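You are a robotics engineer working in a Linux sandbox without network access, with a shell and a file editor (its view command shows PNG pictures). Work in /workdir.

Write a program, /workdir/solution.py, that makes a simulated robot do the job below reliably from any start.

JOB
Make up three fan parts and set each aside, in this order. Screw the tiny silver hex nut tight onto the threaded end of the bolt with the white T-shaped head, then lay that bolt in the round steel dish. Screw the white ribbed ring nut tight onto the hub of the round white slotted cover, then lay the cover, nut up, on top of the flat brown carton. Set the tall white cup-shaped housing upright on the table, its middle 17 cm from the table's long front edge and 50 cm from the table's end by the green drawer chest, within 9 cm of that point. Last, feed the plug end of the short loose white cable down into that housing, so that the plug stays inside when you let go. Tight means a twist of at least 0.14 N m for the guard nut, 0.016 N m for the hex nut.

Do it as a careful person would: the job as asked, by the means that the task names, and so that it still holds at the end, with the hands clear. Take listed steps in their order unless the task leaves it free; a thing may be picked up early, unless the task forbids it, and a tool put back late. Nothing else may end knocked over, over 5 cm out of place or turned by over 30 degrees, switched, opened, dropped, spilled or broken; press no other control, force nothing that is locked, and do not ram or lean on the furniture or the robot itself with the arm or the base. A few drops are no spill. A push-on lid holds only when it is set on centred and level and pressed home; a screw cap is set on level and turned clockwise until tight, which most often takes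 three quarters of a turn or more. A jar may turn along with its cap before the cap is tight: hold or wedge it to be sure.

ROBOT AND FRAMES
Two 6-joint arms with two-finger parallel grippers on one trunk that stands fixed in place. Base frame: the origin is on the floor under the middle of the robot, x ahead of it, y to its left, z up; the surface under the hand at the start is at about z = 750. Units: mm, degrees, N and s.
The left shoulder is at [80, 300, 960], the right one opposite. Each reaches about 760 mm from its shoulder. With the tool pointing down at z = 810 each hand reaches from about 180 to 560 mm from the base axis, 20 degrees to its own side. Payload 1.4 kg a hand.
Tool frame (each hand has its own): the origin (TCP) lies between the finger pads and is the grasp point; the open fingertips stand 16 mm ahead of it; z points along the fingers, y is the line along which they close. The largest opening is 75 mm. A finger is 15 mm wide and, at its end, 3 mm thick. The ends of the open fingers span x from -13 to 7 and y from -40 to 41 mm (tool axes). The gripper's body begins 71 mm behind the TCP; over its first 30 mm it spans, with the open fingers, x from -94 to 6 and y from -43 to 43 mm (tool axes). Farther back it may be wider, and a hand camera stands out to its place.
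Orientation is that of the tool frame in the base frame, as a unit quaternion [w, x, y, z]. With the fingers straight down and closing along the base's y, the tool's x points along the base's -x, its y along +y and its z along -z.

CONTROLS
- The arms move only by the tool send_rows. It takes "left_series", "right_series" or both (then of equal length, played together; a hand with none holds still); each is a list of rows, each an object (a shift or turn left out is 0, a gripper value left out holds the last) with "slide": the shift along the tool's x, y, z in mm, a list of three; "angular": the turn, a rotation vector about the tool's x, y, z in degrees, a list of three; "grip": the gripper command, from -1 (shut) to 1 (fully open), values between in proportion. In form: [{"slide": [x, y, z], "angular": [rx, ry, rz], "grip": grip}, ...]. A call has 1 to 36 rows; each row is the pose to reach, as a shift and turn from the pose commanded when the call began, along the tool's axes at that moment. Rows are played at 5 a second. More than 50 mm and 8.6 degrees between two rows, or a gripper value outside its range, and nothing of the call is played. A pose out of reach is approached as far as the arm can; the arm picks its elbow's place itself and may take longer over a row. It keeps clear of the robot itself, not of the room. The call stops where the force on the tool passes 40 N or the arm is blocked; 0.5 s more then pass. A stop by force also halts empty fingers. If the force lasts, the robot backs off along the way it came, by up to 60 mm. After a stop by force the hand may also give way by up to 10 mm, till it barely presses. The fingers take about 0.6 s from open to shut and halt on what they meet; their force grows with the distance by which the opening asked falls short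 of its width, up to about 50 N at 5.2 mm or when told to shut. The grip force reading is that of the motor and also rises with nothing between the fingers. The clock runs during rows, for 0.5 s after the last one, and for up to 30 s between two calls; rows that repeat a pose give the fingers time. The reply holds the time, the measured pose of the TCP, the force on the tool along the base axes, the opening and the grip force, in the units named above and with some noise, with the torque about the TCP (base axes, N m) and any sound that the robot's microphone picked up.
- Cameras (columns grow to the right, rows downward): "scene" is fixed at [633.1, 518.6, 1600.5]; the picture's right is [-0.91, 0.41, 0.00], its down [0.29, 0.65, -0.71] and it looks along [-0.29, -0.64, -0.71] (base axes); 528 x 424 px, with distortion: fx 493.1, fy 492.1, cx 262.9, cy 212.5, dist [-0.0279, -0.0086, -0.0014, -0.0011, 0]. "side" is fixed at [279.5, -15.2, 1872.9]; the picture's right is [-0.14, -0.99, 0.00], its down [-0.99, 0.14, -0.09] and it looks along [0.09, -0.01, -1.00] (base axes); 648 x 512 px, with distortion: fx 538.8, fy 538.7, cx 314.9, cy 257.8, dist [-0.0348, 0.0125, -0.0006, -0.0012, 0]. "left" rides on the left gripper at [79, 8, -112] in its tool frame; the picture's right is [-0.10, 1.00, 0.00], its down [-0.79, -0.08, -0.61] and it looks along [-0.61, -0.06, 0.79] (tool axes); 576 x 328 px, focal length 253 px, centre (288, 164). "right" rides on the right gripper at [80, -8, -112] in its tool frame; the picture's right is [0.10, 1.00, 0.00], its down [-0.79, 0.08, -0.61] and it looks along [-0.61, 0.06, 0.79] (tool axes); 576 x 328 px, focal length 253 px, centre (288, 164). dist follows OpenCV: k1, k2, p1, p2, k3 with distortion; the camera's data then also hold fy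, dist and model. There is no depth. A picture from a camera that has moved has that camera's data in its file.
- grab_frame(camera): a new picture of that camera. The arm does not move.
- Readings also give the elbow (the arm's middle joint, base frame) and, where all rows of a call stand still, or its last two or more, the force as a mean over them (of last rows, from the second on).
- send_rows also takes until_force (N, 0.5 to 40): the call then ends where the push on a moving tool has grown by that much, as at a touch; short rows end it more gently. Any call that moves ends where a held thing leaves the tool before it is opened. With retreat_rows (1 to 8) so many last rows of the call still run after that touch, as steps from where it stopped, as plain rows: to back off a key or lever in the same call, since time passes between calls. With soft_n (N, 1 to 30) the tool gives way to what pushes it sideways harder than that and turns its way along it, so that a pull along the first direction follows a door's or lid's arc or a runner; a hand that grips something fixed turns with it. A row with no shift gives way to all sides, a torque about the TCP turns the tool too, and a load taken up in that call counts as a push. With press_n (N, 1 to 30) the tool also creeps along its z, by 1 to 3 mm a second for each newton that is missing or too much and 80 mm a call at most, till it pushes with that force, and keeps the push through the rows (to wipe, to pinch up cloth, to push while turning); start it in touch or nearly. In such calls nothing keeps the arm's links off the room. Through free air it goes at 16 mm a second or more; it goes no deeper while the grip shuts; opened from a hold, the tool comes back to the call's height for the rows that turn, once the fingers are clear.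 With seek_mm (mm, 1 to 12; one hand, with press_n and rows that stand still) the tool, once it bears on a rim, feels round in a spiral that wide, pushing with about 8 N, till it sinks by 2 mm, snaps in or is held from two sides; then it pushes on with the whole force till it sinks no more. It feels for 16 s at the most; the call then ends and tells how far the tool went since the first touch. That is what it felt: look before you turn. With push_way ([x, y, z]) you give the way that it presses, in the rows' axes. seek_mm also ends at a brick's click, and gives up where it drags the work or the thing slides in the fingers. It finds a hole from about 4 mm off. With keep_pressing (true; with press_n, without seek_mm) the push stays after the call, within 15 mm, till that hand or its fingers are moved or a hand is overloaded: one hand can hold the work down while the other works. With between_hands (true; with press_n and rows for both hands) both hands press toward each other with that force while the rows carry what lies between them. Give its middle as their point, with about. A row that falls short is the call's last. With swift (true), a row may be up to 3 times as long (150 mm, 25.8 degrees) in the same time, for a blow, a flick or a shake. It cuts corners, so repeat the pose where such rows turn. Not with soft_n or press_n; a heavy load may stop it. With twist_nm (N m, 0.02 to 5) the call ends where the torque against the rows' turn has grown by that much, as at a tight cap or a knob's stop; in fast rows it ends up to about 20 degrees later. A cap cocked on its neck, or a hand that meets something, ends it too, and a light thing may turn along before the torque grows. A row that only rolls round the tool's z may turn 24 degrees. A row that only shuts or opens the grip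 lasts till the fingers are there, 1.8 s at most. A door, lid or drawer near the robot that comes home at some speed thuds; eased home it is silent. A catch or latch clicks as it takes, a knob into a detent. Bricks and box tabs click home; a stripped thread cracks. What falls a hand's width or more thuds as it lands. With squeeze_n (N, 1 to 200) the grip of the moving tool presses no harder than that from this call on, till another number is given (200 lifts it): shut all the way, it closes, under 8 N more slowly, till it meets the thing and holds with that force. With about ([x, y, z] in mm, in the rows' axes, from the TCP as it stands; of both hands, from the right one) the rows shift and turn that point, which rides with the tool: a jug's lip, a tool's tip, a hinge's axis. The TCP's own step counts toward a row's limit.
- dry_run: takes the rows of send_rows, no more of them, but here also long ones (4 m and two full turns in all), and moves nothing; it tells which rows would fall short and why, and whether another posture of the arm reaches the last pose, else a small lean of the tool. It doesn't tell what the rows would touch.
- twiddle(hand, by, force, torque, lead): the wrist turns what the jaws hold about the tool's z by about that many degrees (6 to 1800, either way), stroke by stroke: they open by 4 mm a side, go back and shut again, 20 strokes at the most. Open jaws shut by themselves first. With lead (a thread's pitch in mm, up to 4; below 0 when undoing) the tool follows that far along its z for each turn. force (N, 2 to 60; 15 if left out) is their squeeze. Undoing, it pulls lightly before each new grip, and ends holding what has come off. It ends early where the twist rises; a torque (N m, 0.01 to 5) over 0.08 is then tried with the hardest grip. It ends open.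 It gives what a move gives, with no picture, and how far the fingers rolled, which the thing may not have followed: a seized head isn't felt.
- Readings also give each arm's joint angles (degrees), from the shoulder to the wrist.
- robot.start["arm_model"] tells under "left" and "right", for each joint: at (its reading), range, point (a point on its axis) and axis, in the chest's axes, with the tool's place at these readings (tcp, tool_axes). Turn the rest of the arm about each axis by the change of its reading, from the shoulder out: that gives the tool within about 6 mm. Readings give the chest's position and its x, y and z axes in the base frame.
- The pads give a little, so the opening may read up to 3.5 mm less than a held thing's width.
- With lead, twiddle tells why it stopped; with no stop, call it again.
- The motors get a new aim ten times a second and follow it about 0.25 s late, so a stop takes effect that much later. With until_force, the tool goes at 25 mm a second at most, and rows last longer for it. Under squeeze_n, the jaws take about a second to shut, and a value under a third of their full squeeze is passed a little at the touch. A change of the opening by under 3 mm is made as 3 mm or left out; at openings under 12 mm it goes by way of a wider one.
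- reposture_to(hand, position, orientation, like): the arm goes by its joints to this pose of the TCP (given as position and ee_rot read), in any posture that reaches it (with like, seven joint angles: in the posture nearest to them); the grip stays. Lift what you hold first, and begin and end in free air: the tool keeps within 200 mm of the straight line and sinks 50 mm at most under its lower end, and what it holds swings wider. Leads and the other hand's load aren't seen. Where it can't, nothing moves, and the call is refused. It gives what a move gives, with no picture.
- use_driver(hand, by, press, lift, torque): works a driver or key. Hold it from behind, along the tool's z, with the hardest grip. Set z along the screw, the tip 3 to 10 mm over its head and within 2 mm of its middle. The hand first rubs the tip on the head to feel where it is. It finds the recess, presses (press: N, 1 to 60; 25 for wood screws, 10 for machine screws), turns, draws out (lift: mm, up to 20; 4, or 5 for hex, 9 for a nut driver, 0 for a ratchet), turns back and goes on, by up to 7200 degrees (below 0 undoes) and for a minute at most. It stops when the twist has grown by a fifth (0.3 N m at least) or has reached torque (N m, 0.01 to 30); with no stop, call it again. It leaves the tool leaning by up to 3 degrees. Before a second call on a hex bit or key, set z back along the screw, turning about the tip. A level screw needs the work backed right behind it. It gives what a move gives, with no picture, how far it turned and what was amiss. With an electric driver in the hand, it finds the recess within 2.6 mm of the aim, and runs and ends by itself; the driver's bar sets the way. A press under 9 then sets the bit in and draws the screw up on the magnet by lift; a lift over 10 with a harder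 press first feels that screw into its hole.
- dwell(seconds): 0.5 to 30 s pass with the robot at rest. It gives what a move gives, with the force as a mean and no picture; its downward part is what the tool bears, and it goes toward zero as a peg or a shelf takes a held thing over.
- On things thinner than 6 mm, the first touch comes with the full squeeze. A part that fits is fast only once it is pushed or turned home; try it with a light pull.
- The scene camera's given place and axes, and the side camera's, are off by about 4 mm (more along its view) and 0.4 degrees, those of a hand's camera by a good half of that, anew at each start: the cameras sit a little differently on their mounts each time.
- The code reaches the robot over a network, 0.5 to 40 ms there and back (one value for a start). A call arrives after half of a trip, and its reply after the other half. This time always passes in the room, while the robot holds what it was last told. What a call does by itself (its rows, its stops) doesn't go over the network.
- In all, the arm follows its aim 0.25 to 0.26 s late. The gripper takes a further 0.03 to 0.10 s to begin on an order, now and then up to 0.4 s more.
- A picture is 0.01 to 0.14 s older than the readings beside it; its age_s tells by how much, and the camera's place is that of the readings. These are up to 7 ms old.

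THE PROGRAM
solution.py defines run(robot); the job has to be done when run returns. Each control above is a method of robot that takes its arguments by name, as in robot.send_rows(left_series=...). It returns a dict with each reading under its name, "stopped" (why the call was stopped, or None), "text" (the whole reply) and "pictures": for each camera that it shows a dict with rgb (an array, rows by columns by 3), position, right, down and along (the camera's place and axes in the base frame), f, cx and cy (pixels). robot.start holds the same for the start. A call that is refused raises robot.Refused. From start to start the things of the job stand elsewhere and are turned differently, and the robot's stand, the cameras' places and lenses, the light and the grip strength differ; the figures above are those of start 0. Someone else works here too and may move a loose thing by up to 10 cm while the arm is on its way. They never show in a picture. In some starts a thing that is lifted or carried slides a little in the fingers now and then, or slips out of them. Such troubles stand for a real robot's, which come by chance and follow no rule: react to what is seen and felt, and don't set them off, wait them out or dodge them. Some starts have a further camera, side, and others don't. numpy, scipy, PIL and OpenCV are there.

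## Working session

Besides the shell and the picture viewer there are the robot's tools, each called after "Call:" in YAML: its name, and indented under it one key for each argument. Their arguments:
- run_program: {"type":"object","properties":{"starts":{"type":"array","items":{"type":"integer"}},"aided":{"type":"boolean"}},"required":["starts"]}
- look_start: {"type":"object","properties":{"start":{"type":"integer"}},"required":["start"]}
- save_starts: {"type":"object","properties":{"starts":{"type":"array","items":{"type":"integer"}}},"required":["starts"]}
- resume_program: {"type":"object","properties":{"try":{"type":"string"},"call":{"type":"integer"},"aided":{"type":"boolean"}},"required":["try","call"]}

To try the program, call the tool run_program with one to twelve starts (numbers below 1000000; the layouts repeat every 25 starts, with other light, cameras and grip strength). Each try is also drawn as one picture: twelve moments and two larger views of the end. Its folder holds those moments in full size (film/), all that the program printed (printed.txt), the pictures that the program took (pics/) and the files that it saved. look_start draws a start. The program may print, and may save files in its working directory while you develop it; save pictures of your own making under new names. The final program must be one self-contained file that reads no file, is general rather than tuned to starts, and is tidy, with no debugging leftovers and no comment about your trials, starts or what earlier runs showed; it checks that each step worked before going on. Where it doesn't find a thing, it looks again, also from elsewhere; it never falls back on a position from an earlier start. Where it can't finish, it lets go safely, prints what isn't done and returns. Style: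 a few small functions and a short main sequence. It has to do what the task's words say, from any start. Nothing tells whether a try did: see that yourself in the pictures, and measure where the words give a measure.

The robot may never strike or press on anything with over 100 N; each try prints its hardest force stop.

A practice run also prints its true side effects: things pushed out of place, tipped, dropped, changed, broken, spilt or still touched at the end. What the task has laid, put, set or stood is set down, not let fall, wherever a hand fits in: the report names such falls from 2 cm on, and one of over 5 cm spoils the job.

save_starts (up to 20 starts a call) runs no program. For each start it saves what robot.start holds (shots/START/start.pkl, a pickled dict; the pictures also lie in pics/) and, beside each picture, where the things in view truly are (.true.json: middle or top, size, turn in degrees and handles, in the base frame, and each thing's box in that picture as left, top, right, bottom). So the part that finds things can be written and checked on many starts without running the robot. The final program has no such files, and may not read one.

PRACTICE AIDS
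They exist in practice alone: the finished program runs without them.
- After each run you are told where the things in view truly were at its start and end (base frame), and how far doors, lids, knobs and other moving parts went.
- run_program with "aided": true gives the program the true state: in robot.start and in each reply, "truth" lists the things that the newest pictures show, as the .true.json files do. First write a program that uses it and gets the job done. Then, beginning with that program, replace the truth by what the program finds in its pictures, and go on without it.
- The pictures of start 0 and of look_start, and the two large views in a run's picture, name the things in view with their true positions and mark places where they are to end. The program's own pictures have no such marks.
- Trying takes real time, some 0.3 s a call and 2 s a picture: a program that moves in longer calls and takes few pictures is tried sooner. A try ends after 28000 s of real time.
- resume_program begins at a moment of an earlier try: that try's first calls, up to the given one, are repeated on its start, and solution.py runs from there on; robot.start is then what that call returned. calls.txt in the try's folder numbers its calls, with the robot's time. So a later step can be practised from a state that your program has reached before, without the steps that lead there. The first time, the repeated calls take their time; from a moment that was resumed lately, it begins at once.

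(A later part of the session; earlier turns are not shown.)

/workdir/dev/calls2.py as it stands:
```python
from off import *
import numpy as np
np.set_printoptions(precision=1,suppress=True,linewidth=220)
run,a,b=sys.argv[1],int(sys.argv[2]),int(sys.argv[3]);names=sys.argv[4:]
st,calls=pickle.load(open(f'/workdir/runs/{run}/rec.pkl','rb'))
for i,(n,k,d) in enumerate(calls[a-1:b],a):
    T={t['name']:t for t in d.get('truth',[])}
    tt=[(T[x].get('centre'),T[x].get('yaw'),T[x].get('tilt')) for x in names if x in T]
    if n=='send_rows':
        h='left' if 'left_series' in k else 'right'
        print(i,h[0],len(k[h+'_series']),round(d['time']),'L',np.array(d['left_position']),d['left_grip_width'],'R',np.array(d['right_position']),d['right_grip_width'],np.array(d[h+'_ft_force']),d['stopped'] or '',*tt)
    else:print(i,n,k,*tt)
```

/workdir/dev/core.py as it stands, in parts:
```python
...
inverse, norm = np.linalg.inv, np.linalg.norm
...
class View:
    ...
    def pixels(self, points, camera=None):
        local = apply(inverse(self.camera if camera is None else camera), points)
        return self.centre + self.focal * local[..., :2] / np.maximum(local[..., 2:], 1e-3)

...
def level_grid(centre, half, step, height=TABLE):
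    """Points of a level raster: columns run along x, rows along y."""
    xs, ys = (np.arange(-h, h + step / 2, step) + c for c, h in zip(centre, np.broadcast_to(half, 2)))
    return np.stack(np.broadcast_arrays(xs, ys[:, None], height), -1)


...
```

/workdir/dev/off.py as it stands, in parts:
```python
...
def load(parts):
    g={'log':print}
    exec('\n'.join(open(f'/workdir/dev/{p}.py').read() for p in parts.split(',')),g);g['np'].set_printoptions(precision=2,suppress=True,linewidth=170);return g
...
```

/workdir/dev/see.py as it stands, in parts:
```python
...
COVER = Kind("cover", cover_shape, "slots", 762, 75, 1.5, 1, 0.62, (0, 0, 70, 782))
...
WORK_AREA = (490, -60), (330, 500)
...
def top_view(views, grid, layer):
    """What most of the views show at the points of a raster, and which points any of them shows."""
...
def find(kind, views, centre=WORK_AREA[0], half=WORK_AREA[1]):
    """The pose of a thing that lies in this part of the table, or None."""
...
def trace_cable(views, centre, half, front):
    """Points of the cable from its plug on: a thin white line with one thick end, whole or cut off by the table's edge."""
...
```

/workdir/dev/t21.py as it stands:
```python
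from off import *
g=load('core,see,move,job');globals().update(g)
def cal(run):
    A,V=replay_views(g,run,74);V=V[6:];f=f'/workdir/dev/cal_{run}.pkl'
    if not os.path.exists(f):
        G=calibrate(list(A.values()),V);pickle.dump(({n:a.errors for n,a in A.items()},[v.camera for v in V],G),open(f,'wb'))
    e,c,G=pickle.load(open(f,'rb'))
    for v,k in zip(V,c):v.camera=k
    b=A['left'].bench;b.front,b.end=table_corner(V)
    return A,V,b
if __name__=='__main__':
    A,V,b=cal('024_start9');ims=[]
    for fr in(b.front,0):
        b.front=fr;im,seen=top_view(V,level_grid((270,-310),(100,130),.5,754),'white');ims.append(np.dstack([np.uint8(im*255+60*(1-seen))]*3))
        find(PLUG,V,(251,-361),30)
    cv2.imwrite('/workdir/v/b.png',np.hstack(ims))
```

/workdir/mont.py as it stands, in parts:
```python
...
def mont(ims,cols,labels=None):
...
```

Call:
run_program:
  starts: [3,7,9,10,22,6]
  aided: true

```text
start 3: the program ran to its end; ended at 451 s after 223 calls; force stops 0; side effects: none; picture: runs/027_start3/film.png
truly, at the start (base frame, mm): wing bolt middle [410.0, 141.0, 755.0], turned 0.0 degrees; steel screw dish top [670.0, 100.0, 751.0], turned -90.0 degrees; front cover middle [350.0, -72.0, 765.0], turned 107.0 degrees; flat carton middle [450.0, 290.0, 775.0], turned 0.0 degrees; motor cowl middle [646.0, -122.0, 831.0], turned -150.0 degrees; table's front leaf top [410.0, 70.0, 750.0], turned -90.0 degrees; cable plug middle [322.0, -183.0, 756.0], turned -132.0 degrees; crank wheel middle [409.0, -432.0, 785.0], turned to 0.0 degrees (shut 0.0, open 360.0); pliers middle [401.0, 462.0, 758.0], turned 0.0 degrees; fan motor middle [413.0, -473.0, 789.0], turned -90.0 degrees; white cable middle [261.0, -248.0, 720.0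]; white motor lead middle [380.0, -504.0, 762.0]; yellow motor lead middle [378.0, -503.0, 758.0]; red motor lead middle [388.0, -506.0, 758.0]; blue motor lead middle [380.0, -509.0, 754.0]; insulating tape middle [590.0, 410.0, 759.0], turned -90.0 degrees
truly, at the end (base frame, mm): wing bolt middle [410.0, 141.0, 755.0], turned 0.0 degrees; steel screw dish top [670.0, 100.0, 751.0], turned -90.0 degrees; front cover middle [441.0, 292.0, 815.0], turned 119.0 degrees; flat carton middle [450.0, 290.0, 775.0], turned 0.0 degrees; motor cowl middle [484.0, 43.0, 831.0], turned -135.0 degrees; table's front leaf top [410.0, 70.0, 750.0], turned -90.0 degrees; cable plug middle [495.0, 27.0, 774.0], turned -170.0 degrees; crank wheel middle [409.0, -432.0, 785.0], turned to 0.0 degrees (shut 0.0, open 360.0); white motor lead middle [380.0, -504.0, 762.0]; yellow motor lead middle [378.0, -503.0, 758.0]; pliers middle [401.0, 462.0, 758.0], turned 0.0 degrees; red motor lead middle [388.0, -506.0, 758.0]; fan motor middle [413.0, -473.0, 789.0], turned -90.0 degrees; guard nut middle [334.0, 141.0, 757.0], turned -169.0 degrees; insulating tape middle [590.0, 410.0, 759.0], turned -90.0 degrees
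truly, parts that move: crank wheel turns from 0 (shut) to 360 (open) degrees: 0 at the start, 0 to 0 on the way, 0 at the end; motor shaft turns from 0 (shut) to 360 (open) degrees: -0.1 at the start, -0.1 to -0.1 on the way, -0.1 at the end
feed_cable: the fingers missed the cable

start 7: the program ran to its end; ended at 339 s after 191 calls; force stops 0; side effects: none; picture: runs/027_start7/film.png
truly, at the start (base frame, mm): wing bolt middle [310.0, -9.0, 755.0], turned 0.0 degrees; steel screw dish top [570.0, -50.0, 751.0], turned -90.0 degrees; front cover middle [327.0, -238.0, 765.0], turned -132.0 degrees; flat carton middle [350.0, 140.0, 775.0], turned 0.0 degrees; motor cowl middle [546.0, -272.0, 831.0], turned -150.0 degrees; table's front leaf top [310.0, -80.0, 750.0], turned -90.0 degrees; cable plug middle [216.0, -423.0, 753.0], turned -85.0 degrees; insulating tape middle [490.0, 260.0, 759.0], turned -90.0 degrees; pliers middle [301.0, 312.0, 758.0], turned 0.0 degrees; paint brush middle [560.0, 355.0, 757.0], turned 7.0 degrees; guard nut middle [390.0, -100.0, 757.0], turned -90.0 degrees; hex nut middle [310.0, -120.0, 753.0], turned -90.0 degrees; plate screw middle [559.0, -499.0, 752.0], turned 171.0 degrees; white cable middle [235.0, -519.0, 752.0]; crank wheel middle [309.0, -582.0, 785.0], turned to 0.0 degrees (shut 0.0, open 360.0); steel screw dish middle [570.0, -50.0, 760.0], turned -90.0 degrees
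truly, at the end (base frame, mm): wing bolt middle [310.0, -9.0, 755.0], turned 0.0 degrees; steel screw dish top [570.0, -50.0, 751.0], turned -90.0 degrees; front cover middle [293.0, 143.0, 814.0], turned 22.0 degrees; flat carton middle [350.0, 140.0, 775.0], turned 0.0 degrees; motor cowl middle [403.0, -104.0, 831.0], turned -139.0 degrees; table's front leaf top [310.0, -80.0, 750.0], turned -90.0 degrees; cable plug middle [396.0, -70.0, 768.0], turned -109.0 degrees; pliers middle [301.0, 312.0, 758.0], turned 0.0 degrees; crank wheel middle [309.0, -582.0, 785.0], turned to 0.0 degrees (shut 0.0, open 360.0); fan motor middle [313.0, -623.0, 789.0], turned -90.0 degrees; white motor lead middle [280.0, -654.0, 762.0]; yellow motor lead middle [278.0, -653.0, 758.0]; red motor lead middle [288.0, -656.0, 758.0]; blue motor lead middle [280.0, -659.0, 754.0]; white cable middle [377.0, -128.0, 835.0]; insulating tape middle [490.0, 260.0, 759.0], turned -90.0 degrees
truly, parts that move: crank wheel turns from 0 (shut) to 360 (open) degrees: 0 at the start, 0 to 0 on the way, 0 at the end; motor shaft turns from 0 (shut) to 360 (open) degrees: -0.1 at the start, -0.1 to -0.1 on the way, -0.1 at the end

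start 9: the program ran to its end; ended at 374 s after 189 calls; force stops 0; side effects: none; picture: runs/027_start9/film.png
truly, at the start (base frame, mm): wing bolt middle [360.0, 91.0, 755.0], turned 0.0 degrees; steel screw dish top [620.0, 50.0, 751.0], turned -90.0 degrees; front cover middle [410.0, -181.0, 765.0], turned -1.0 degrees; flat carton middle [400.0, 240.0, 775.0], turned 0.0 degrees; motor cowl middle [596.0, -172.0, 831.0], turned -150.0 degrees; table's front leaf top [360.0, 20.0, 750.0], turned -90.0 degrees; cable plug middle [248.0, -369.0, 753.0], turned 72.0 degrees; pliers middle [351.0, 412.0, 758.0], turned 0.0 degrees; white cable middle [268.0, -273.0, 752.0]; crank wheel middle [359.0, -482.0, 785.0], turned to 0.0 degrees (shut 0.0, open 360.0); insulating tape middle [540.0, 360.0, 759.0], turned -90.0 degrees; fan motor middle [363.0, -523.0, 789.0], turned -90.0 degrees; white motor lead middle [330.0, -554.0, 762.0]; yellow motor lead middle [328.0, -553.0, 758.0]; paint brush middle [610.0, 455.0, 757.0], turned 7.0 degrees; hex nut middle [360.0, -20.0, 753.0], turned -90.0 degrees
truly, at the end (base frame, mm): wing bolt middle [360.0, 91.0, 755.0], turned 0.0 degrees; steel screw dish top [620.0, 50.0, 751.0], turned -90.0 degrees; front cover middle [384.0, 244.0, 814.0], turned 43.0 degrees; flat carton middle [400.0, 240.0, 775.0], turned 0.0 degrees; motor cowl middle [445.0, -10.0, 831.0], turned -131.0 degrees; table's front leaf top [360.0, 20.0, 750.0], turned -90.0 degrees; cable plug middle [450.0, -24.0, 772.0], turned -164.0 degrees; crank wheel middle [359.0, -482.0, 785.0], turned to 0.0 degrees (shut 0.0, open 360.0); pliers middle [351.0, 412.0, 758.0], turned 0.0 degrees; white motor lead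 middle [330.0, -554.0, 762.0]; yellow motor lead middle [328.0, -553.0, 758.0]; fan motor middle [363.0, -523.0, 789.0], turned -90.0 degrees; blue motor lead middle [330.0, -559.0, 754.0]; motor shaft middle [400.0, -634.0, 789.0], turned to -0.1 degrees (shut 0.0, open 360.0); insulating tape middle [540.0, 360.0, 759.0], turned -90.0 degrees; guard nut middle [293.0, 95.0, 757.0], turned -98.0 degrees
truly, parts that move: crank wheel turns from 0 (shut) to 360 (open) degrees: 0 at the start, 0 to 0 on the way, 0 at the end; motor shaft turns from 0 (shut) to 360 (open) degrees: -0.1 at the start, -0.1 to -0.1 on the way, -0.1 at the end

start 10: the program ran to its end; ended at 330 s after 185 calls; force stops 0; side effects: none; picture: runs/027_start10/film.png
truly, at the start (base frame, mm): wing bolt middle [360.0, 41.0, 755.0], turned 0.0 degrees; steel screw dish top [620.0, 0.0, 751.0], turned -90.0 degrees; front cover middle [313.0, -215.0, 765.0], turned -103.0 degrees; flat carton middle [400.0, 190.0, 775.0], turned 0.0 degrees; motor cowl middle [596.0, -222.0, 831.0], turned -150.0 degrees; table's front leaf top [360.0, -30.0, 750.0], turned -90.0 degrees; cable plug middle [444.0, -388.0, 753.0], turned 104.0 degrees; white cable middle [410.0, -296.0, 752.0]; pliers middle [351.0, 362.0, 758.0], turned 0.0 degrees; insulating tape middle [540.0, 310.0, 759.0], turned -90.0 degrees; crank wheel middle [359.0, -532.0, 785.0], turned to 0.0 degrees (shut 0.0, open 360.0); hex nut middle [360.0, -70.0, 753.0], turned -90.0 degrees; paint brush middle [610.0, 405.0, 757.0], turned 7.0 degrees; guard nut middle [440.0, -50.0, 757.0], turned -90.0 degrees; fan motor middle [363.0, -573.0, 789.0], turned -90.0 degrees; swing knob middle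 [667.0, -489.0, 758.0], turned -113.0 degrees
truly, at the end (base frame, mm): wing bolt middle [360.0, 41.0, 755.0], turned 0.0 degrees; steel screw dish top [620.0, 0.0, 751.0], turned -90.0 degrees; front cover middle [380.0, 181.0, 814.0], turned -91.0 degrees; flat carton middle [400.0, 190.0, 775.0], turned 0.0 degrees; motor cowl middle [447.0, -53.0, 831.0], turned -158.0 degrees; table's front leaf top [360.0, -30.0, 750.0], turned -90.0 degrees; cable plug middle [449.0, -63.0, 770.0], turned -163.0 degrees; pliers middle [351.0, 362.0, 758.0], turned 0.0 degrees; crank wheel middle [359.0, -532.0, 785.0], turned to 0.0 degrees (shut 0.0, open 360.0); white motor lead middle [330.0, -604.0, 762.0]; fan motor middle [363.0, -573.0, 789.0], turned -90.0 degrees; yellow motor lead middle [328.0, -603.0, 758.0]; red motor lead middle [338.0, -606.0, 758.0]; blue motor lead middle [330.0, -609.0, 754.0]; motor shaft middle [400.0, -684.0, 789.0], turned to -0.1 degrees (shut 0.0, open 360.0); insulating tape middle [540.0, 310.0, 759.0], turned -90.0 degrees
truly, parts that move: crank wheel turns from 0 (shut) to 360 (open) degrees: 0 at the start, 0 to 0 on the way, 0 at the end; motor shaft turns from 0 (shut) to 360 (open) degrees: -0.1 at the start, -0.1 to -0.1 on the way, -0.1 at the end

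start 22: the program ran to its end; ended at 440 s after 242 calls; force stops 0; side effects: none; picture: runs/027_start22/film.png
truly, at the start (base frame, mm): wing bolt middle [310.0, 41.0, 755.0], turned 0.0 degrees; steel screw dish top [570.0, 0.0, 751.0], turned -90.0 degrees; front cover middle [280.0, -222.0, 765.0], turned 93.0 degrees; flat carton middle [350.0, 190.0, 775.0], turned 0.0 degrees; motor cowl middle [546.0, -222.0, 831.0], turned -150.0 degrees; table's front leaf top [310.0, -30.0, 750.0], turned -90.0 degrees; cable plug middle [295.0, -436.0, 753.0], turned 129.0 degrees; insulating tape middle [490.0, 310.0, 759.0], turned -90.0 degrees; pliers middle [301.0, 362.0, 758.0], turned 0.0 degrees; white cable middle [225.0, -367.0, 752.0]; paint brush middle [560.0, 405.0, 757.0], turned 7.0 degrees; crank wheel middle [309.0, -532.0, 785.0], turned to 0.0 degrees (shut 0.0, open 360.0); hex nut middle [310.0, -70.0, 753.0], turned -90.0 degrees; guard nut middle [390.0, -50.0, 757.0], turned -90.0 degrees; fan motor middle [313.0, -573.0, 789.0], turned -90.0 degrees; swing knob middle [617.0, -489.0, 758.0], turned -113.0 degrees
truly, at the end (base frame, mm): wing bolt middle [310.0, 41.0, 755.0], turned 0.0 degrees; steel screw dish top [570.0, 0.0, 751.0], turned -90.0 degrees; front cover middle [281.0, 188.0, 815.0], turned 114.0 degrees; flat carton middle [350.0, 190.0, 775.0], turned 0.0 degrees; motor cowl middle [398.0, -61.0, 831.0], turned -126.0 degrees; table's front leaf top [310.0, -30.0, 750.0], turned -90.0 degrees; cable plug middle [295.0, -436.0, 753.0], turned 129.0 degrees; pliers middle [301.0, 362.0, 758.0], turned 0.0 degrees; crank wheel middle [309.0, -532.0, 785.0], turned to 0.0 degrees (shut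 0.0, open 360.0); white cable middle [225.0, -367.0, 752.0]; fan motor middle [313.0, -573.0, 789.0], turned -90.0 degrees; white motor lead middle [280.0, -604.0, 762.0]; yellow motor lead middle [278.0, -603.0, 758.0]; red motor lead middle [288.0, -606.0, 758.0]; blue motor lead middle [280.0, -609.0, 754.0]; insulating tape middle [490.0, 310.0, 759.0], turned -90.0 degrees
truly, parts that move: crank wheel turns from 0 (shut) to 360 (open) degrees: 0 at the start, 0 to 0 on the way, 0 at the end; motor shaft turns from 0 (shut) to 360 (open) degrees: -0.1 at the start, -0.1 to -0.1 on the way, -0.1 at the end
feed_cable: the cable is not to be found
feed_cable: the cable is not to be found

start 6: the program ran to its end; ended at 399 s after 202 calls; force stops 0; side effects: front cover was dropped, not set down; front cover was let fall 5 cm into its place; picture: runs/027_start6/film.png
truly, at the start (base frame, mm): wing bolt middle [460.0, -9.0, 755.0], turned 0.0 degrees; steel screw dish top [705.0, -108.0, 751.0], turned -91.0 degrees; front cover middle [485.0, -273.0, 765.0], turned -7.0 degrees; flat carton middle [500.0, 140.0, 775.0], turned 0.0 degrees; motor cowl middle [696.0, -272.0, 831.0], turned -150.0 degrees; table's front leaf top [460.0, -80.0, 750.0], turned -90.0 degrees; cable plug middle [407.0, -502.0, 753.0], turned 147.0 degrees; pliers middle [451.0, 312.0, 758.0], turned 0.0 degrees; white cable middle [320.0, -459.0, 743.0]; hex nut middle [460.0, -120.0, 753.0], turned -90.0 degrees; guard nut middle [540.0, -100.0, 757.0], turned -90.0 degrees; insulating tape middle [640.0, 260.0, 759.0], turned -90.0 degrees; crank wheel middle [459.0, -582.0, 785.0], turned to 0.0 degrees (shut 0.0, open 360.0); paint brush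 middle [710.0, 355.0, 757.0], turned 7.0 degrees; fan motor middle [463.0, -623.0, 789.0], turned -90.0 degrees; yellow motor lead middle [428.0, -653.0, 758.0]
truly, at the end (base frame, mm): wing bolt middle [460.0, -9.0, 755.0], turned 0.0 degrees; steel screw dish top [705.0, -108.0, 751.0], turned -91.0 degrees; front cover middle [459.0, -265.0, 765.0], turned 4.0 degrees; flat carton middle [500.0, 140.0, 775.0], turned 0.0 degrees; motor cowl middle [537.0, -106.0, 831.0], turned -152.0 degrees; table's front leaf top [460.0, -80.0, 750.0], turned -90.0 degrees; cable plug middle [548.0, -116.0, 774.0], turned 116.0 degrees; crank wheel middle [459.0, -582.0, 785.0], turned to 0.0 degrees (shut 0.0, open 360.0); pliers middle [451.0, 312.0, 758.0], turned 0.0 degrees; white motor lead middle [430.0, -654.0, 762.0]; yellow motor lead middle [428.0, -653.0, 758.0]; red motor lead middle [438.0, -656.0, 758.0]; blue motor lead middle [430.0, -659.0, 754.0]; fan motor middle [463.0, -623.0, 789.0], turned -90.0 degrees; hex nut middle [460.0, -120.0, 753.0], turned -90.0 degrees; motor shaft middle [500.0, -734.0, 789.0], turned to -0.1 degrees (shut 0.0, open 360.0)
truly, parts that move: crank wheel turns from 0 (shut) to 360 (open) degrees: 0 at the start, 0 to 0 on the way, 0 at the end; motor shaft turns from 0 (shut) to 360 (open) degrees: -0.1 at the start, -0.1 to -0.1 on the way, -0.1 at the end
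lay_cover_on_carton: stopped in row 8 (right hand): the held thing left the tool; the commanded pose is now the measured one
lay_cover_on_carton: the fingers missed the cover
```

```bash
cd /workdir/runs; grep -v "located\|line " 027_start6/out.txt | cut -c1-210 | sed -n 9,32p; echo; grep -v "located" 027_start22/out.txt | cut -c1-200 | tail -12; echo;  grep -v "located" 027_start3/out.txt | cut -c1-200 | tail -32
```

```text
[74 124s] layout 6
[77 156s] carton [480.25 140.22 800.  ] 0.0 0.91
[80 164s] cover [ 483.98 -269.6   762.  ] 0 0.79
[84 173s] landed [ 0.08 -0.01  0.79]
[85 175s] holding cover 25.1
[86 177s] TROUBLE lay_cover_on_carton stopped in row 8 (right hand): the held thing left the tool; the commanded pose is now the measured one
[97 194s] carton [480.17 140.35 800.  ] 0.0 0.9
[100 202s] cover [ 474.49 -263.89  762.  ] 0 0.8
[105 214s] landed [-1.48  0.05 -0.38]
[106 216s] holding cover 0.0
[106 216s] TROUBLE lay_cover_on_carton the fingers missed the cover
[113 231s] ring nut [ 533.76 -100.15  763.5 ] 0.0 0.74
[117 240s] landed [-0.61 -0.2  -2.75]
[118 242s] holding ring nut 44.3
[119 242s] ring nut [ 534.58 -100.31  763.5 ] 0.0 0.62
[123 251s] set down ring nut [-1.35 -2.04  1.18 -0.49  0.42  0.14] [-0.1  0.3  1.9]
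[128 259s] housing [ 694.   -267.26  898.  ] 218.5 0.64
[130 263s] housing [ 694.03 -267.19  898.  ] 228.5 0.6
[135 276s] landed [ 1.08  1.21 -0.1 ]
[136 278s] holding housing 4.3
[140 287s] set down housing [ 0.39 -1.15 -0.49 -0.56  0.34 -0.15] [0.7 0.  2.5]
[145 294s] housing [ 536.75 -102.02  898.  ] 203.0 0.55
[147 297s] housing [ 536.43 -102.05  898.  ] 214.5 0.54
[152 305s] cable there [0.66 0.6  1.   1.   1.   1.   1.   1.   1.   1.   1.   1.   1.   1.   1.   1.   1.  ]

[128 216s] set down ring nut [-2.65 -0.95  0.17 -0.34  0.45 -0.24] [ 0.  -0.4  5.1]
[133 224s] housing [ 540.7  -215.46  898.  ] 218.5 0.68
[135 228s] housing [ 541.53 -215.74  898.  ] 216.0 0.61
[139 237s] landed [2.15 0.4  4.29]
[140 239s] holding housing 2.5
[144 248s] set down housing [ 0.11 -0.21  0.36 -0.52 -0.09  0.27] [2.3 1.9 4.3]
[150 255s] housing [392.89 -56.21 898.  ] 241.5 0.57
[153 258s] housing [392.59 -56.46 898.  ] 240.0 0.57
[191 336s] line 46 [345.55 188.98 753.  ] [284.86 109.43 753.  ] 13.1 [ 9.11 14.45]
[191 336s] TROUBLE feed_cable the cable is not to be found
[199 348s] housing [393.   -55.78 898.  ] 241.5 0.56
[237 431s] TROUBLE feed_cable the cable is not to be found

[103 212s] ring nut [470.04  38.08 763.5 ] 10.0 0.72
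[107 222s] set down ring nut [-3.07  0.89  1.41  0.34  0.5  -0.48] [ 1.  -0.5  3.6]
[113 235s] housing [ 630.46 -129.4   898.  ] 217.0 0.64
[115 238s] housing [ 630.04 -129.55  898.  ] 204.0 0.5
[119 247s] landed [0.92 0.52 0.13]
[120 249s] holding housing 4.1
[124 259s] set down housing [ 1.39 -0.83 -0.46 -0.44  0.08 -0.2 ] [0.1 1.1 2.5]
[129 266s] housing [472.53  37.5  898.  ] 231.5 0.59
[131 268s] housing [472.26  37.28 898.  ] 230.0 0.63
[150 309s] line 13 [ 312.21 -182.26  753.  ] [ 271.29 -225.29  753.  ] 6.1 [5.24 5.24]
[153 312s] line 14 [ 314.84 -178.59  753.  ] [ 270.33 -225.55  753.  ] 7.6 [5.   5.25]
[155 316s] cable there [0.29 1.   1.   1.   1.   1.   1.   1.   1.   1.   1.   1.   1.   0.99]
[158 324s] landed [ 0.79 -0.09 -0.96]
[159 326s] holding cable 5.1
[163 337s] set down cable [-2.47  1.63 -0.78  0.2   0.8  -0.24] [-0.3 -1.   5.9]
[168 346s] line 42 [ 406.29 -353.21  753.  ] [ 421.89 -151.22  753.  ] 8.7 [5.3  5.56]
[170 350s] cable there [1.   1.   1.   1.   1.   1.   0.83 0.39 0.   0.   0.   0.   0.   0.04 0.   0.03 0.03 0.02 0.04]
[173 358s] landed [-1.48 -0.14 -1.65]
[174 360s] holding cable 0.0
[174 360s] TROUBLE feed_cable the fingers missed the cable
[182 378s] housing [472.07  36.89 898.  ] 230.0 0.55
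[185 382s] line 42 [ 413.15 -354.54  753.  ] [ 433.21 -164.67  753.  ] 11.3 [5.25 5.5 ]
[187 387s] cable there [1. 1. 1. 1. 1. 1. 1. 1. 1. 1. 1. 1. 1. 1. 1. 1. 1. 1. 1. 1. 1.]
[190 395s] landed [-0.73 -0.45 -1.33]
[191 396s] holding cable 2.4
[201 410s] plug tip 2296 [ 439.19 -221.97  944.9 ] [ 411.84 -167.98 1099.9 ] ([458.0, -206.0, 958.0], 108.0, 91)
[205 414s] over 46 [ 472.07   36.89 1102.  ] ([479.0, 50.0, 961.0], 125.0, 92) ([484.0, 43.0, 831.0], -135.0, 0)
[205 414s] housing [471.55  35.08 898.  ] 224.5 0.39
[207 419s] in ([483.0, 51.0, 847.0], 126.0, 91)
[209 424s] low [461.8   48.73 903.21] 2.4 ([501.0, 26.0, 775.0], -139.0, 68)
[212 429s] free ([495.0, 27.0, 774.0], -170.0, 57) ([451.0, 16.0, 857.0], None, None)
[217 435s] housing [471.98  37.34 898.  ] 231.5 0.59
```

```bash
cd /workdir/dev; python3 t26.py 027_start22 | cut -c1-330 2>&1 | head -3; cat > t26.py <<'E'
from t21 import *
ims=[];lab=[]
for run in sys.argv[1:]:
    A,V,b=cal(run);T=V[-1].truth;p=T['white cable'];c=np.array(p['centre']);print(run,b.front,b.end,p['corners'])
    grid=level_grid((c[0],c[1]),130,.7,754)
    im,seen=top_view(V,grid,'white');ims.append(np.dstack([np.uint8(im*255+60*(1-seen))]*3));lab.append(run)
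    print(len(trace_cable(V,*WORK_AREA,b.front)))
cv2.imwrite('/workdir/v/a.png',mont(ims,len(ims),lab))
E
python3 t26.py 027_start22
```

```text
027_start22 185.0 443.0 {'name': 'cable plug', 'centre': [295.0, -436.0, 753.0], 'size': [33.0, 11.0, 6.0], 'yaw': 129.0, 'tilt': 0, 'foot_top_z': [750.0, 756.0]} {'name': 'white cable', 'centre': [225.0, -367.0, 752.0], 'corners': [[285.0, -424.0, 752.0], [186.0, -297.0, 752.0], [186.0, -297.0, 752.0], [285.0, -424.0, 752.0]], 
027_start22 185.0 443.0 [[285.0, -424.0, 752.0], [186.0, -297.0, 752.0], [186.0, -297.0, 752.0], [285.0, -424.0, 752.0]]
0Traceback (most recent call last):
  File "/workdir/dev/t26.py", line 7, in <module>
    find(PLUG,V,c[:2],30)
         ^^^^
NameError: name 'PLUG' is not defined
```

View /workdir/v/a.png

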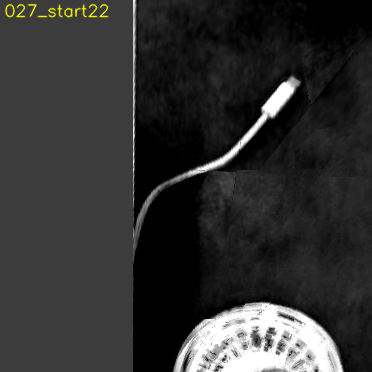

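```bash
cd /workdir/dev; python3 calls2.py 027_start6 80 87 'front cover' | cut -c1-200; python3 calls2.py 027_start6 101 106 'front cover' | cut -c1-200; python3 - <<'E'
import pickle,numpy as np
from scipy.spatial.transform import Rotation as R
st,c=pickle.load(open('/workdir/runs/027_start6/rec.pkl','rb'))
w,x,y,z=c[84][2]['right_ee_rot'];print(R.from_quat([x,y,z,w]).as_matrix().round(2))
E
python3 pics.py 027_start6:80,100 023_start2:1-400 cam=right crop=200,40,376,170 zoom=3 cols=2 > /dev/null; python3 pics.py 027_start6:80,100 crop=190,40,390,170 zoom=3 cols=2
```

```text
80 grab_frame {'camera': 'right'} ([485.0, -273.0, 765.0], -7.0, 0)
81 r 5 166 L [231.2 423.5 968.6] 75.0 R [ 476.3 -273.5  855. ] 71.9 [-1.6 -1.4  0.7]  ([485.0, -273.0, 765.0], -7.0, 0)
82 r 6 168 L [231.1 423.5 968.6] 75.0 R [ 485.9 -272.3  810.1] 71.9 [ 0.6 -1.1  2.3]  ([485.0, -273.0, 765.0], -7.0, 0)
83 r 14 171 L [231.  423.4 968.6] 75.0 R [ 481.5 -271.9  796.7] 71.9 [ 1.5 -0.7 -0.4]  ([485.0, -273.0, 765.0], -7.0, 0)
84 r 7 173 L [231.  423.4 968.5] 75.0 R [ 483.2 -271.8  790.3] 71.9 [-0.3  0.2  2.2]  ([485.0, -273.0, 765.0], -7.0, 0)
85 r 5 175 L [231.2 423.4 968.3] 75.0 R [ 483.1 -271.9  790.2] 25.1 [ 0.5 -0.3  1.2]  ([485.0, -272.0, 765.0], -8.0, 0)
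86 r 8 177 L [231.2 423.4 968.3] 75.0 R [ 478.9 -272.1  843.2] 0.0 [-0.4 -0.8 -2.5] stopped in row 8 (right hand): the held thing left the tool; the commanded pose is now the measured one ([470.0, -26
87 r 5 179 L [231.4 423.3 968.3] 75.0 R [ 478.8 -272.2  842.8] 22.0 [0.2 0.6 0.2]  ([470.0, -268.0, 765.0], 4.0, 0)
101 r 5 204 L [231.7 422.4 968.9] 75.0 R [ 478.5 -271.7  857.6] 71.9 [-1.1  0.3  0.6]  ([470.0, -268.0, 765.0], 4.0, 0)
102 r 6 206 L [231.7 422.4 968.8] 75.0 R [ 475.6 -266.2  810.8] 71.9 [ 2.3 -1.2  0.3]  ([470.0, -268.0, 765.0], 4.0, 0)
103 r 14 209 L [231.6 422.3 968.8] 75.0 R [ 470.7 -266.3  796.8] 71.9 [-2.1  0.2 -0.8]  ([470.0, -268.0, 765.0], 4.0, 0)
104 r 14 213 L [231.5 422.3 968.8] 75.0 R [ 472.2 -266.1  797.2] 71.9 [-0.2  0.5  0.4]  ([470.0, -268.0, 765.0], 4.0, 0)
105 r 7 214 L [231.5 422.3 968.8] 75.0 R [ 475.3 -265.9  791.7] 71.9 [0.2 0.1 1.6]  ([470.0, -268.0, 765.0], 4.0, 0)
106 r 5 216 L [231.5 422.3 968.7] 75.0 R [ 475.7 -265.6  791.3] 0.0 [ 0.3 -0.2  1.1]  ([461.0, -264.0, 765.0], 3.0, 0)
[[-0.82 -0.05  0.56]
 [-0.05  1.    0.01]
 [-0.56 -0.02 -0.83]]
```

View /workdir/v/a.png

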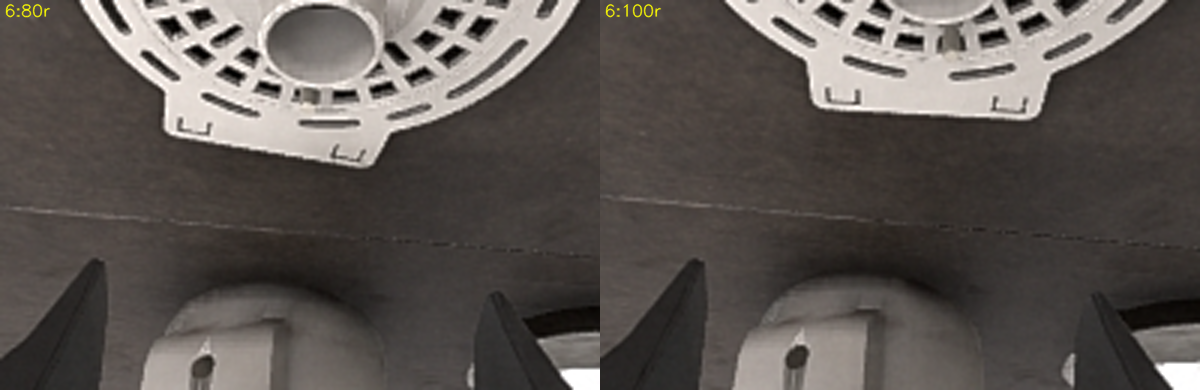

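```bash
cd /workdir/dev; cat > t30.py <<'E'
from t21 import *
A,V,b=cal('027_start22');c=find(COVER,V)[:3,3];ims=[];lab=[]
S=[]
for v in V:
    d=v.camera[:3,3]-c;p=v.pixels(c+[0,0,8])
    if 50<p[0]<526 and 35<p[1]<205:S.append((d[2]/norm(d),norm(d),v,p))
S.sort(key=lambda s:s[0]*s[1])
for s,d,v,p in S[:6]:
    h=int(45*253/d);im=cv2.getRectSubPix(v.rgb[:,:,::-1].copy(),(2*h,2*h),tuple(p));im=cv2.resize(im,(380,380),interpolation=cv2.INTER_CUBIC);ims.append(im);lab.append(f'{s:.2f} {d:.0f}')
cv2.imwrite('/workdir/v/a.png',mont(ims,3,lab))
E
python3 t30.py
```

```text
cover [ 275.13 -223.38  762.  ] 0 0.9
```

View /workdir/v/a.png

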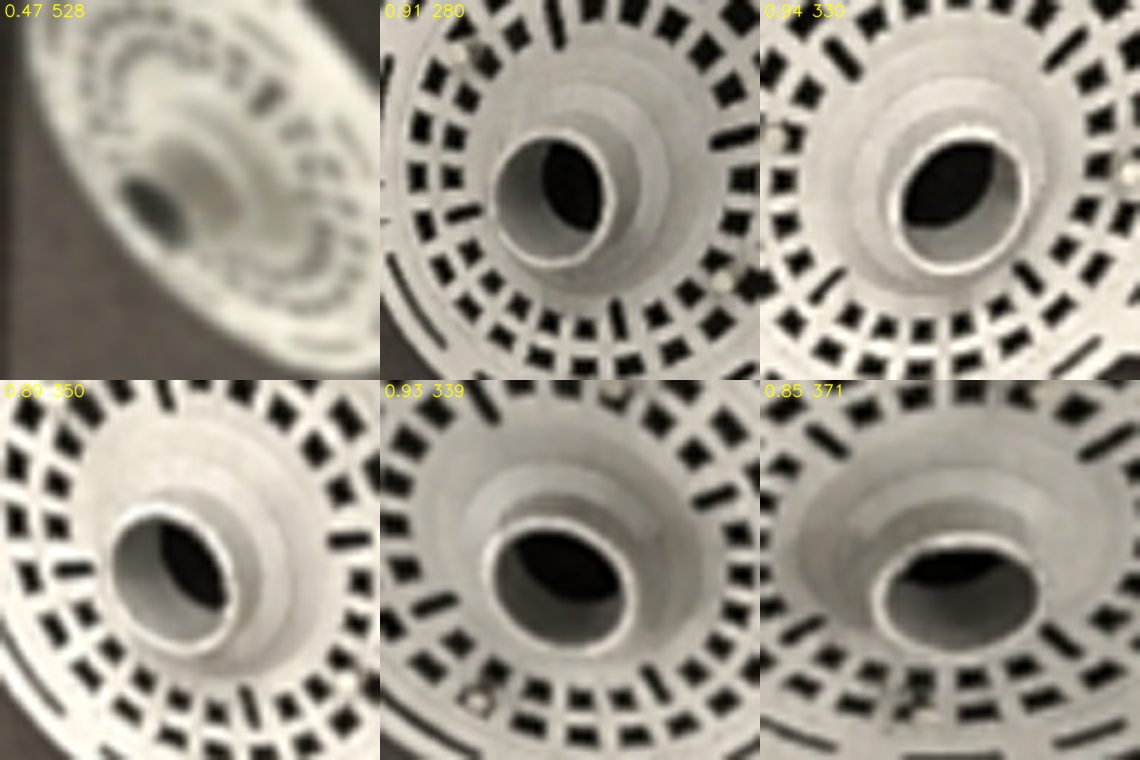

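```bash
cd /workdir/dev; python3 pics.py 027_start7:-9 cols=3 zoom=0.72; grep -v "located" ../runs/027_start7/out.txt | tail -12 | cut -c1-170;  for s in 9 10 6; do grep "over\| in \|low\|free" ../runs/027_start$s/out.txt | cut -c1-170; done
```

```text
[147 266s] housing [ 392.41 -101.35  898.  ] 230.0 0.56
[150 271s] line 41 [ 202.03 -403.26  753.  ] [ 216.93 -590.29  753.  ] 11.0 [5.6  6.36]
[154 275s] cable there [1.   1.   1.   1.   1.   1.   1.   0.59 0.33 0.37 0.31 0.2  0.04 0.12 0.1  0.02 0.05 0.06 0.08 0.89]
[158 286s] landed [-0.36  0.66 -1.  ]
[159 287s] holding cable 2.3
[169 301s] plug tip 2028 [ 330.94 -256.63  944.24] [ 324.59 -308.8  1099.24] ([343.0, -260.0, 956.0], -91.0, 90)
[173 305s] over 28 [ 392.41 -101.35 1102.  ] ([403.0, -108.0, 957.0], -61.0, 90) ([403.0, -104.0, 831.0], -138.0, 0)
[173 305s] housing [ 391.65 -100.85  898.  ] 220.0 0.37
[175 310s] in ([406.0, -104.0, 846.0], -61.0, 90)
[177 315s] low [ 399.22 -112.94  891.03] 2.3 ([386.0, -83.0, 774.0], -150.0, 121)
[180 320s] free ([390.0, -83.0, 770.0], -116.0, 141) ([372.0, -128.0, 846.0], None, None)
[185 326s] housing [ 392.69 -101.61  898.  ] 10.0 0.55
[74 124s] cover [ 405.76 -179.73  762.  ] 0 0.92
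[79 162s] cover [ 409.35 -184.54  762.  ] 0 0.79
[84 173s] holding cover 21.1
[88 184s] set down cover [-2.51  0.14  2.16 -0.01  0.77  0.28] [ 0.  -0.7  3.3]
[93 192s] cover [382.94 236.93 812.  ] 0 0.83
[171 338s] over 34 [ 450.84   -6.15 1102.  ] ([441.0, 1.0, 958.0], 129.0, 90) ([446.0, -10.0, 831.0], -132.0, 0)
[173 343s] in ([442.0, 0.0, 843.0], 127.0, 90)
[175 348s] low [440.65   4.48 890.81] 2.5 ([454.0, -27.0, 773.0], -142.0, 55)
[178 353s] free ([450.0, -24.0, 772.0], -164.0, 46) ([408.0, -35.0, 853.0], None, None)
[74 125s] cover [ 313.11 -210.5   762.  ] 0 0.86
[96 165s] cover [ 317.02 -206.51  762.  ] 0 0.83
[101 176s] holding cover 25.4
[105 186s] set down cover [ 1.45 -1.1   0.13 -0.3   0.11 -0.23] [0.2 0.3 1.4]
[110 193s] cover [375.57 180.62 812.  ] 0 0.85
[168 295s] over 34 [ 449.67  -52.53 1102.  ] ([445.0, -39.0, 951.0], 118.0, 91) ([447.0, -54.0, 831.0], -159.0, 0)
[170 300s] in ([445.0, -39.0, 837.0], 118.0, 91)
[172 305s] low [441.22 -39.06 890.39] 1.9 ([450.0, -67.0, 772.0], -147.0, 47)
[175 310s] free ([449.0, -63.0, 770.0], -163.0, 37) ([406.0, -80.0, 848.0], None, None)
[74 124s] cover [ 474.64 -269.47  762.  ] 0 0.91
[80 164s] cover [ 483.98 -269.6   762.  ] 0 0.79
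[85 175s] holding cover 25.1
[86 177s] TROUBLE lay_cover_on_carton stopped in row 8 (right hand): the held thing left the tool; the commanded pose is now the measured one
[100 202s] cover [ 474.49 -263.89  762.  ] 0 0.8
[106 216s] holding cover 0.0
[106 216s] TROUBLE lay_cover_on_carton the fingers missed the cover
[185 364s] over 46 [ 536.43 -102.05 1102.  ] ([534.0, -96.0, 965.0], 108.0, 91) ([537.0, -106.0, 831.0], -153.0, 0)
[187 369s] in ([535.0, -96.0, 857.0], 107.0, 92)
[189 374s] low [530.32 -88.8  902.23] 2.5 ([548.0, -128.0, 775.0], -168.0, 72)
[192 379s] free ([548.0, -116.0, 774.0], 116.0, 90) ([527.0, -76.0, 859.0], None, None)
```

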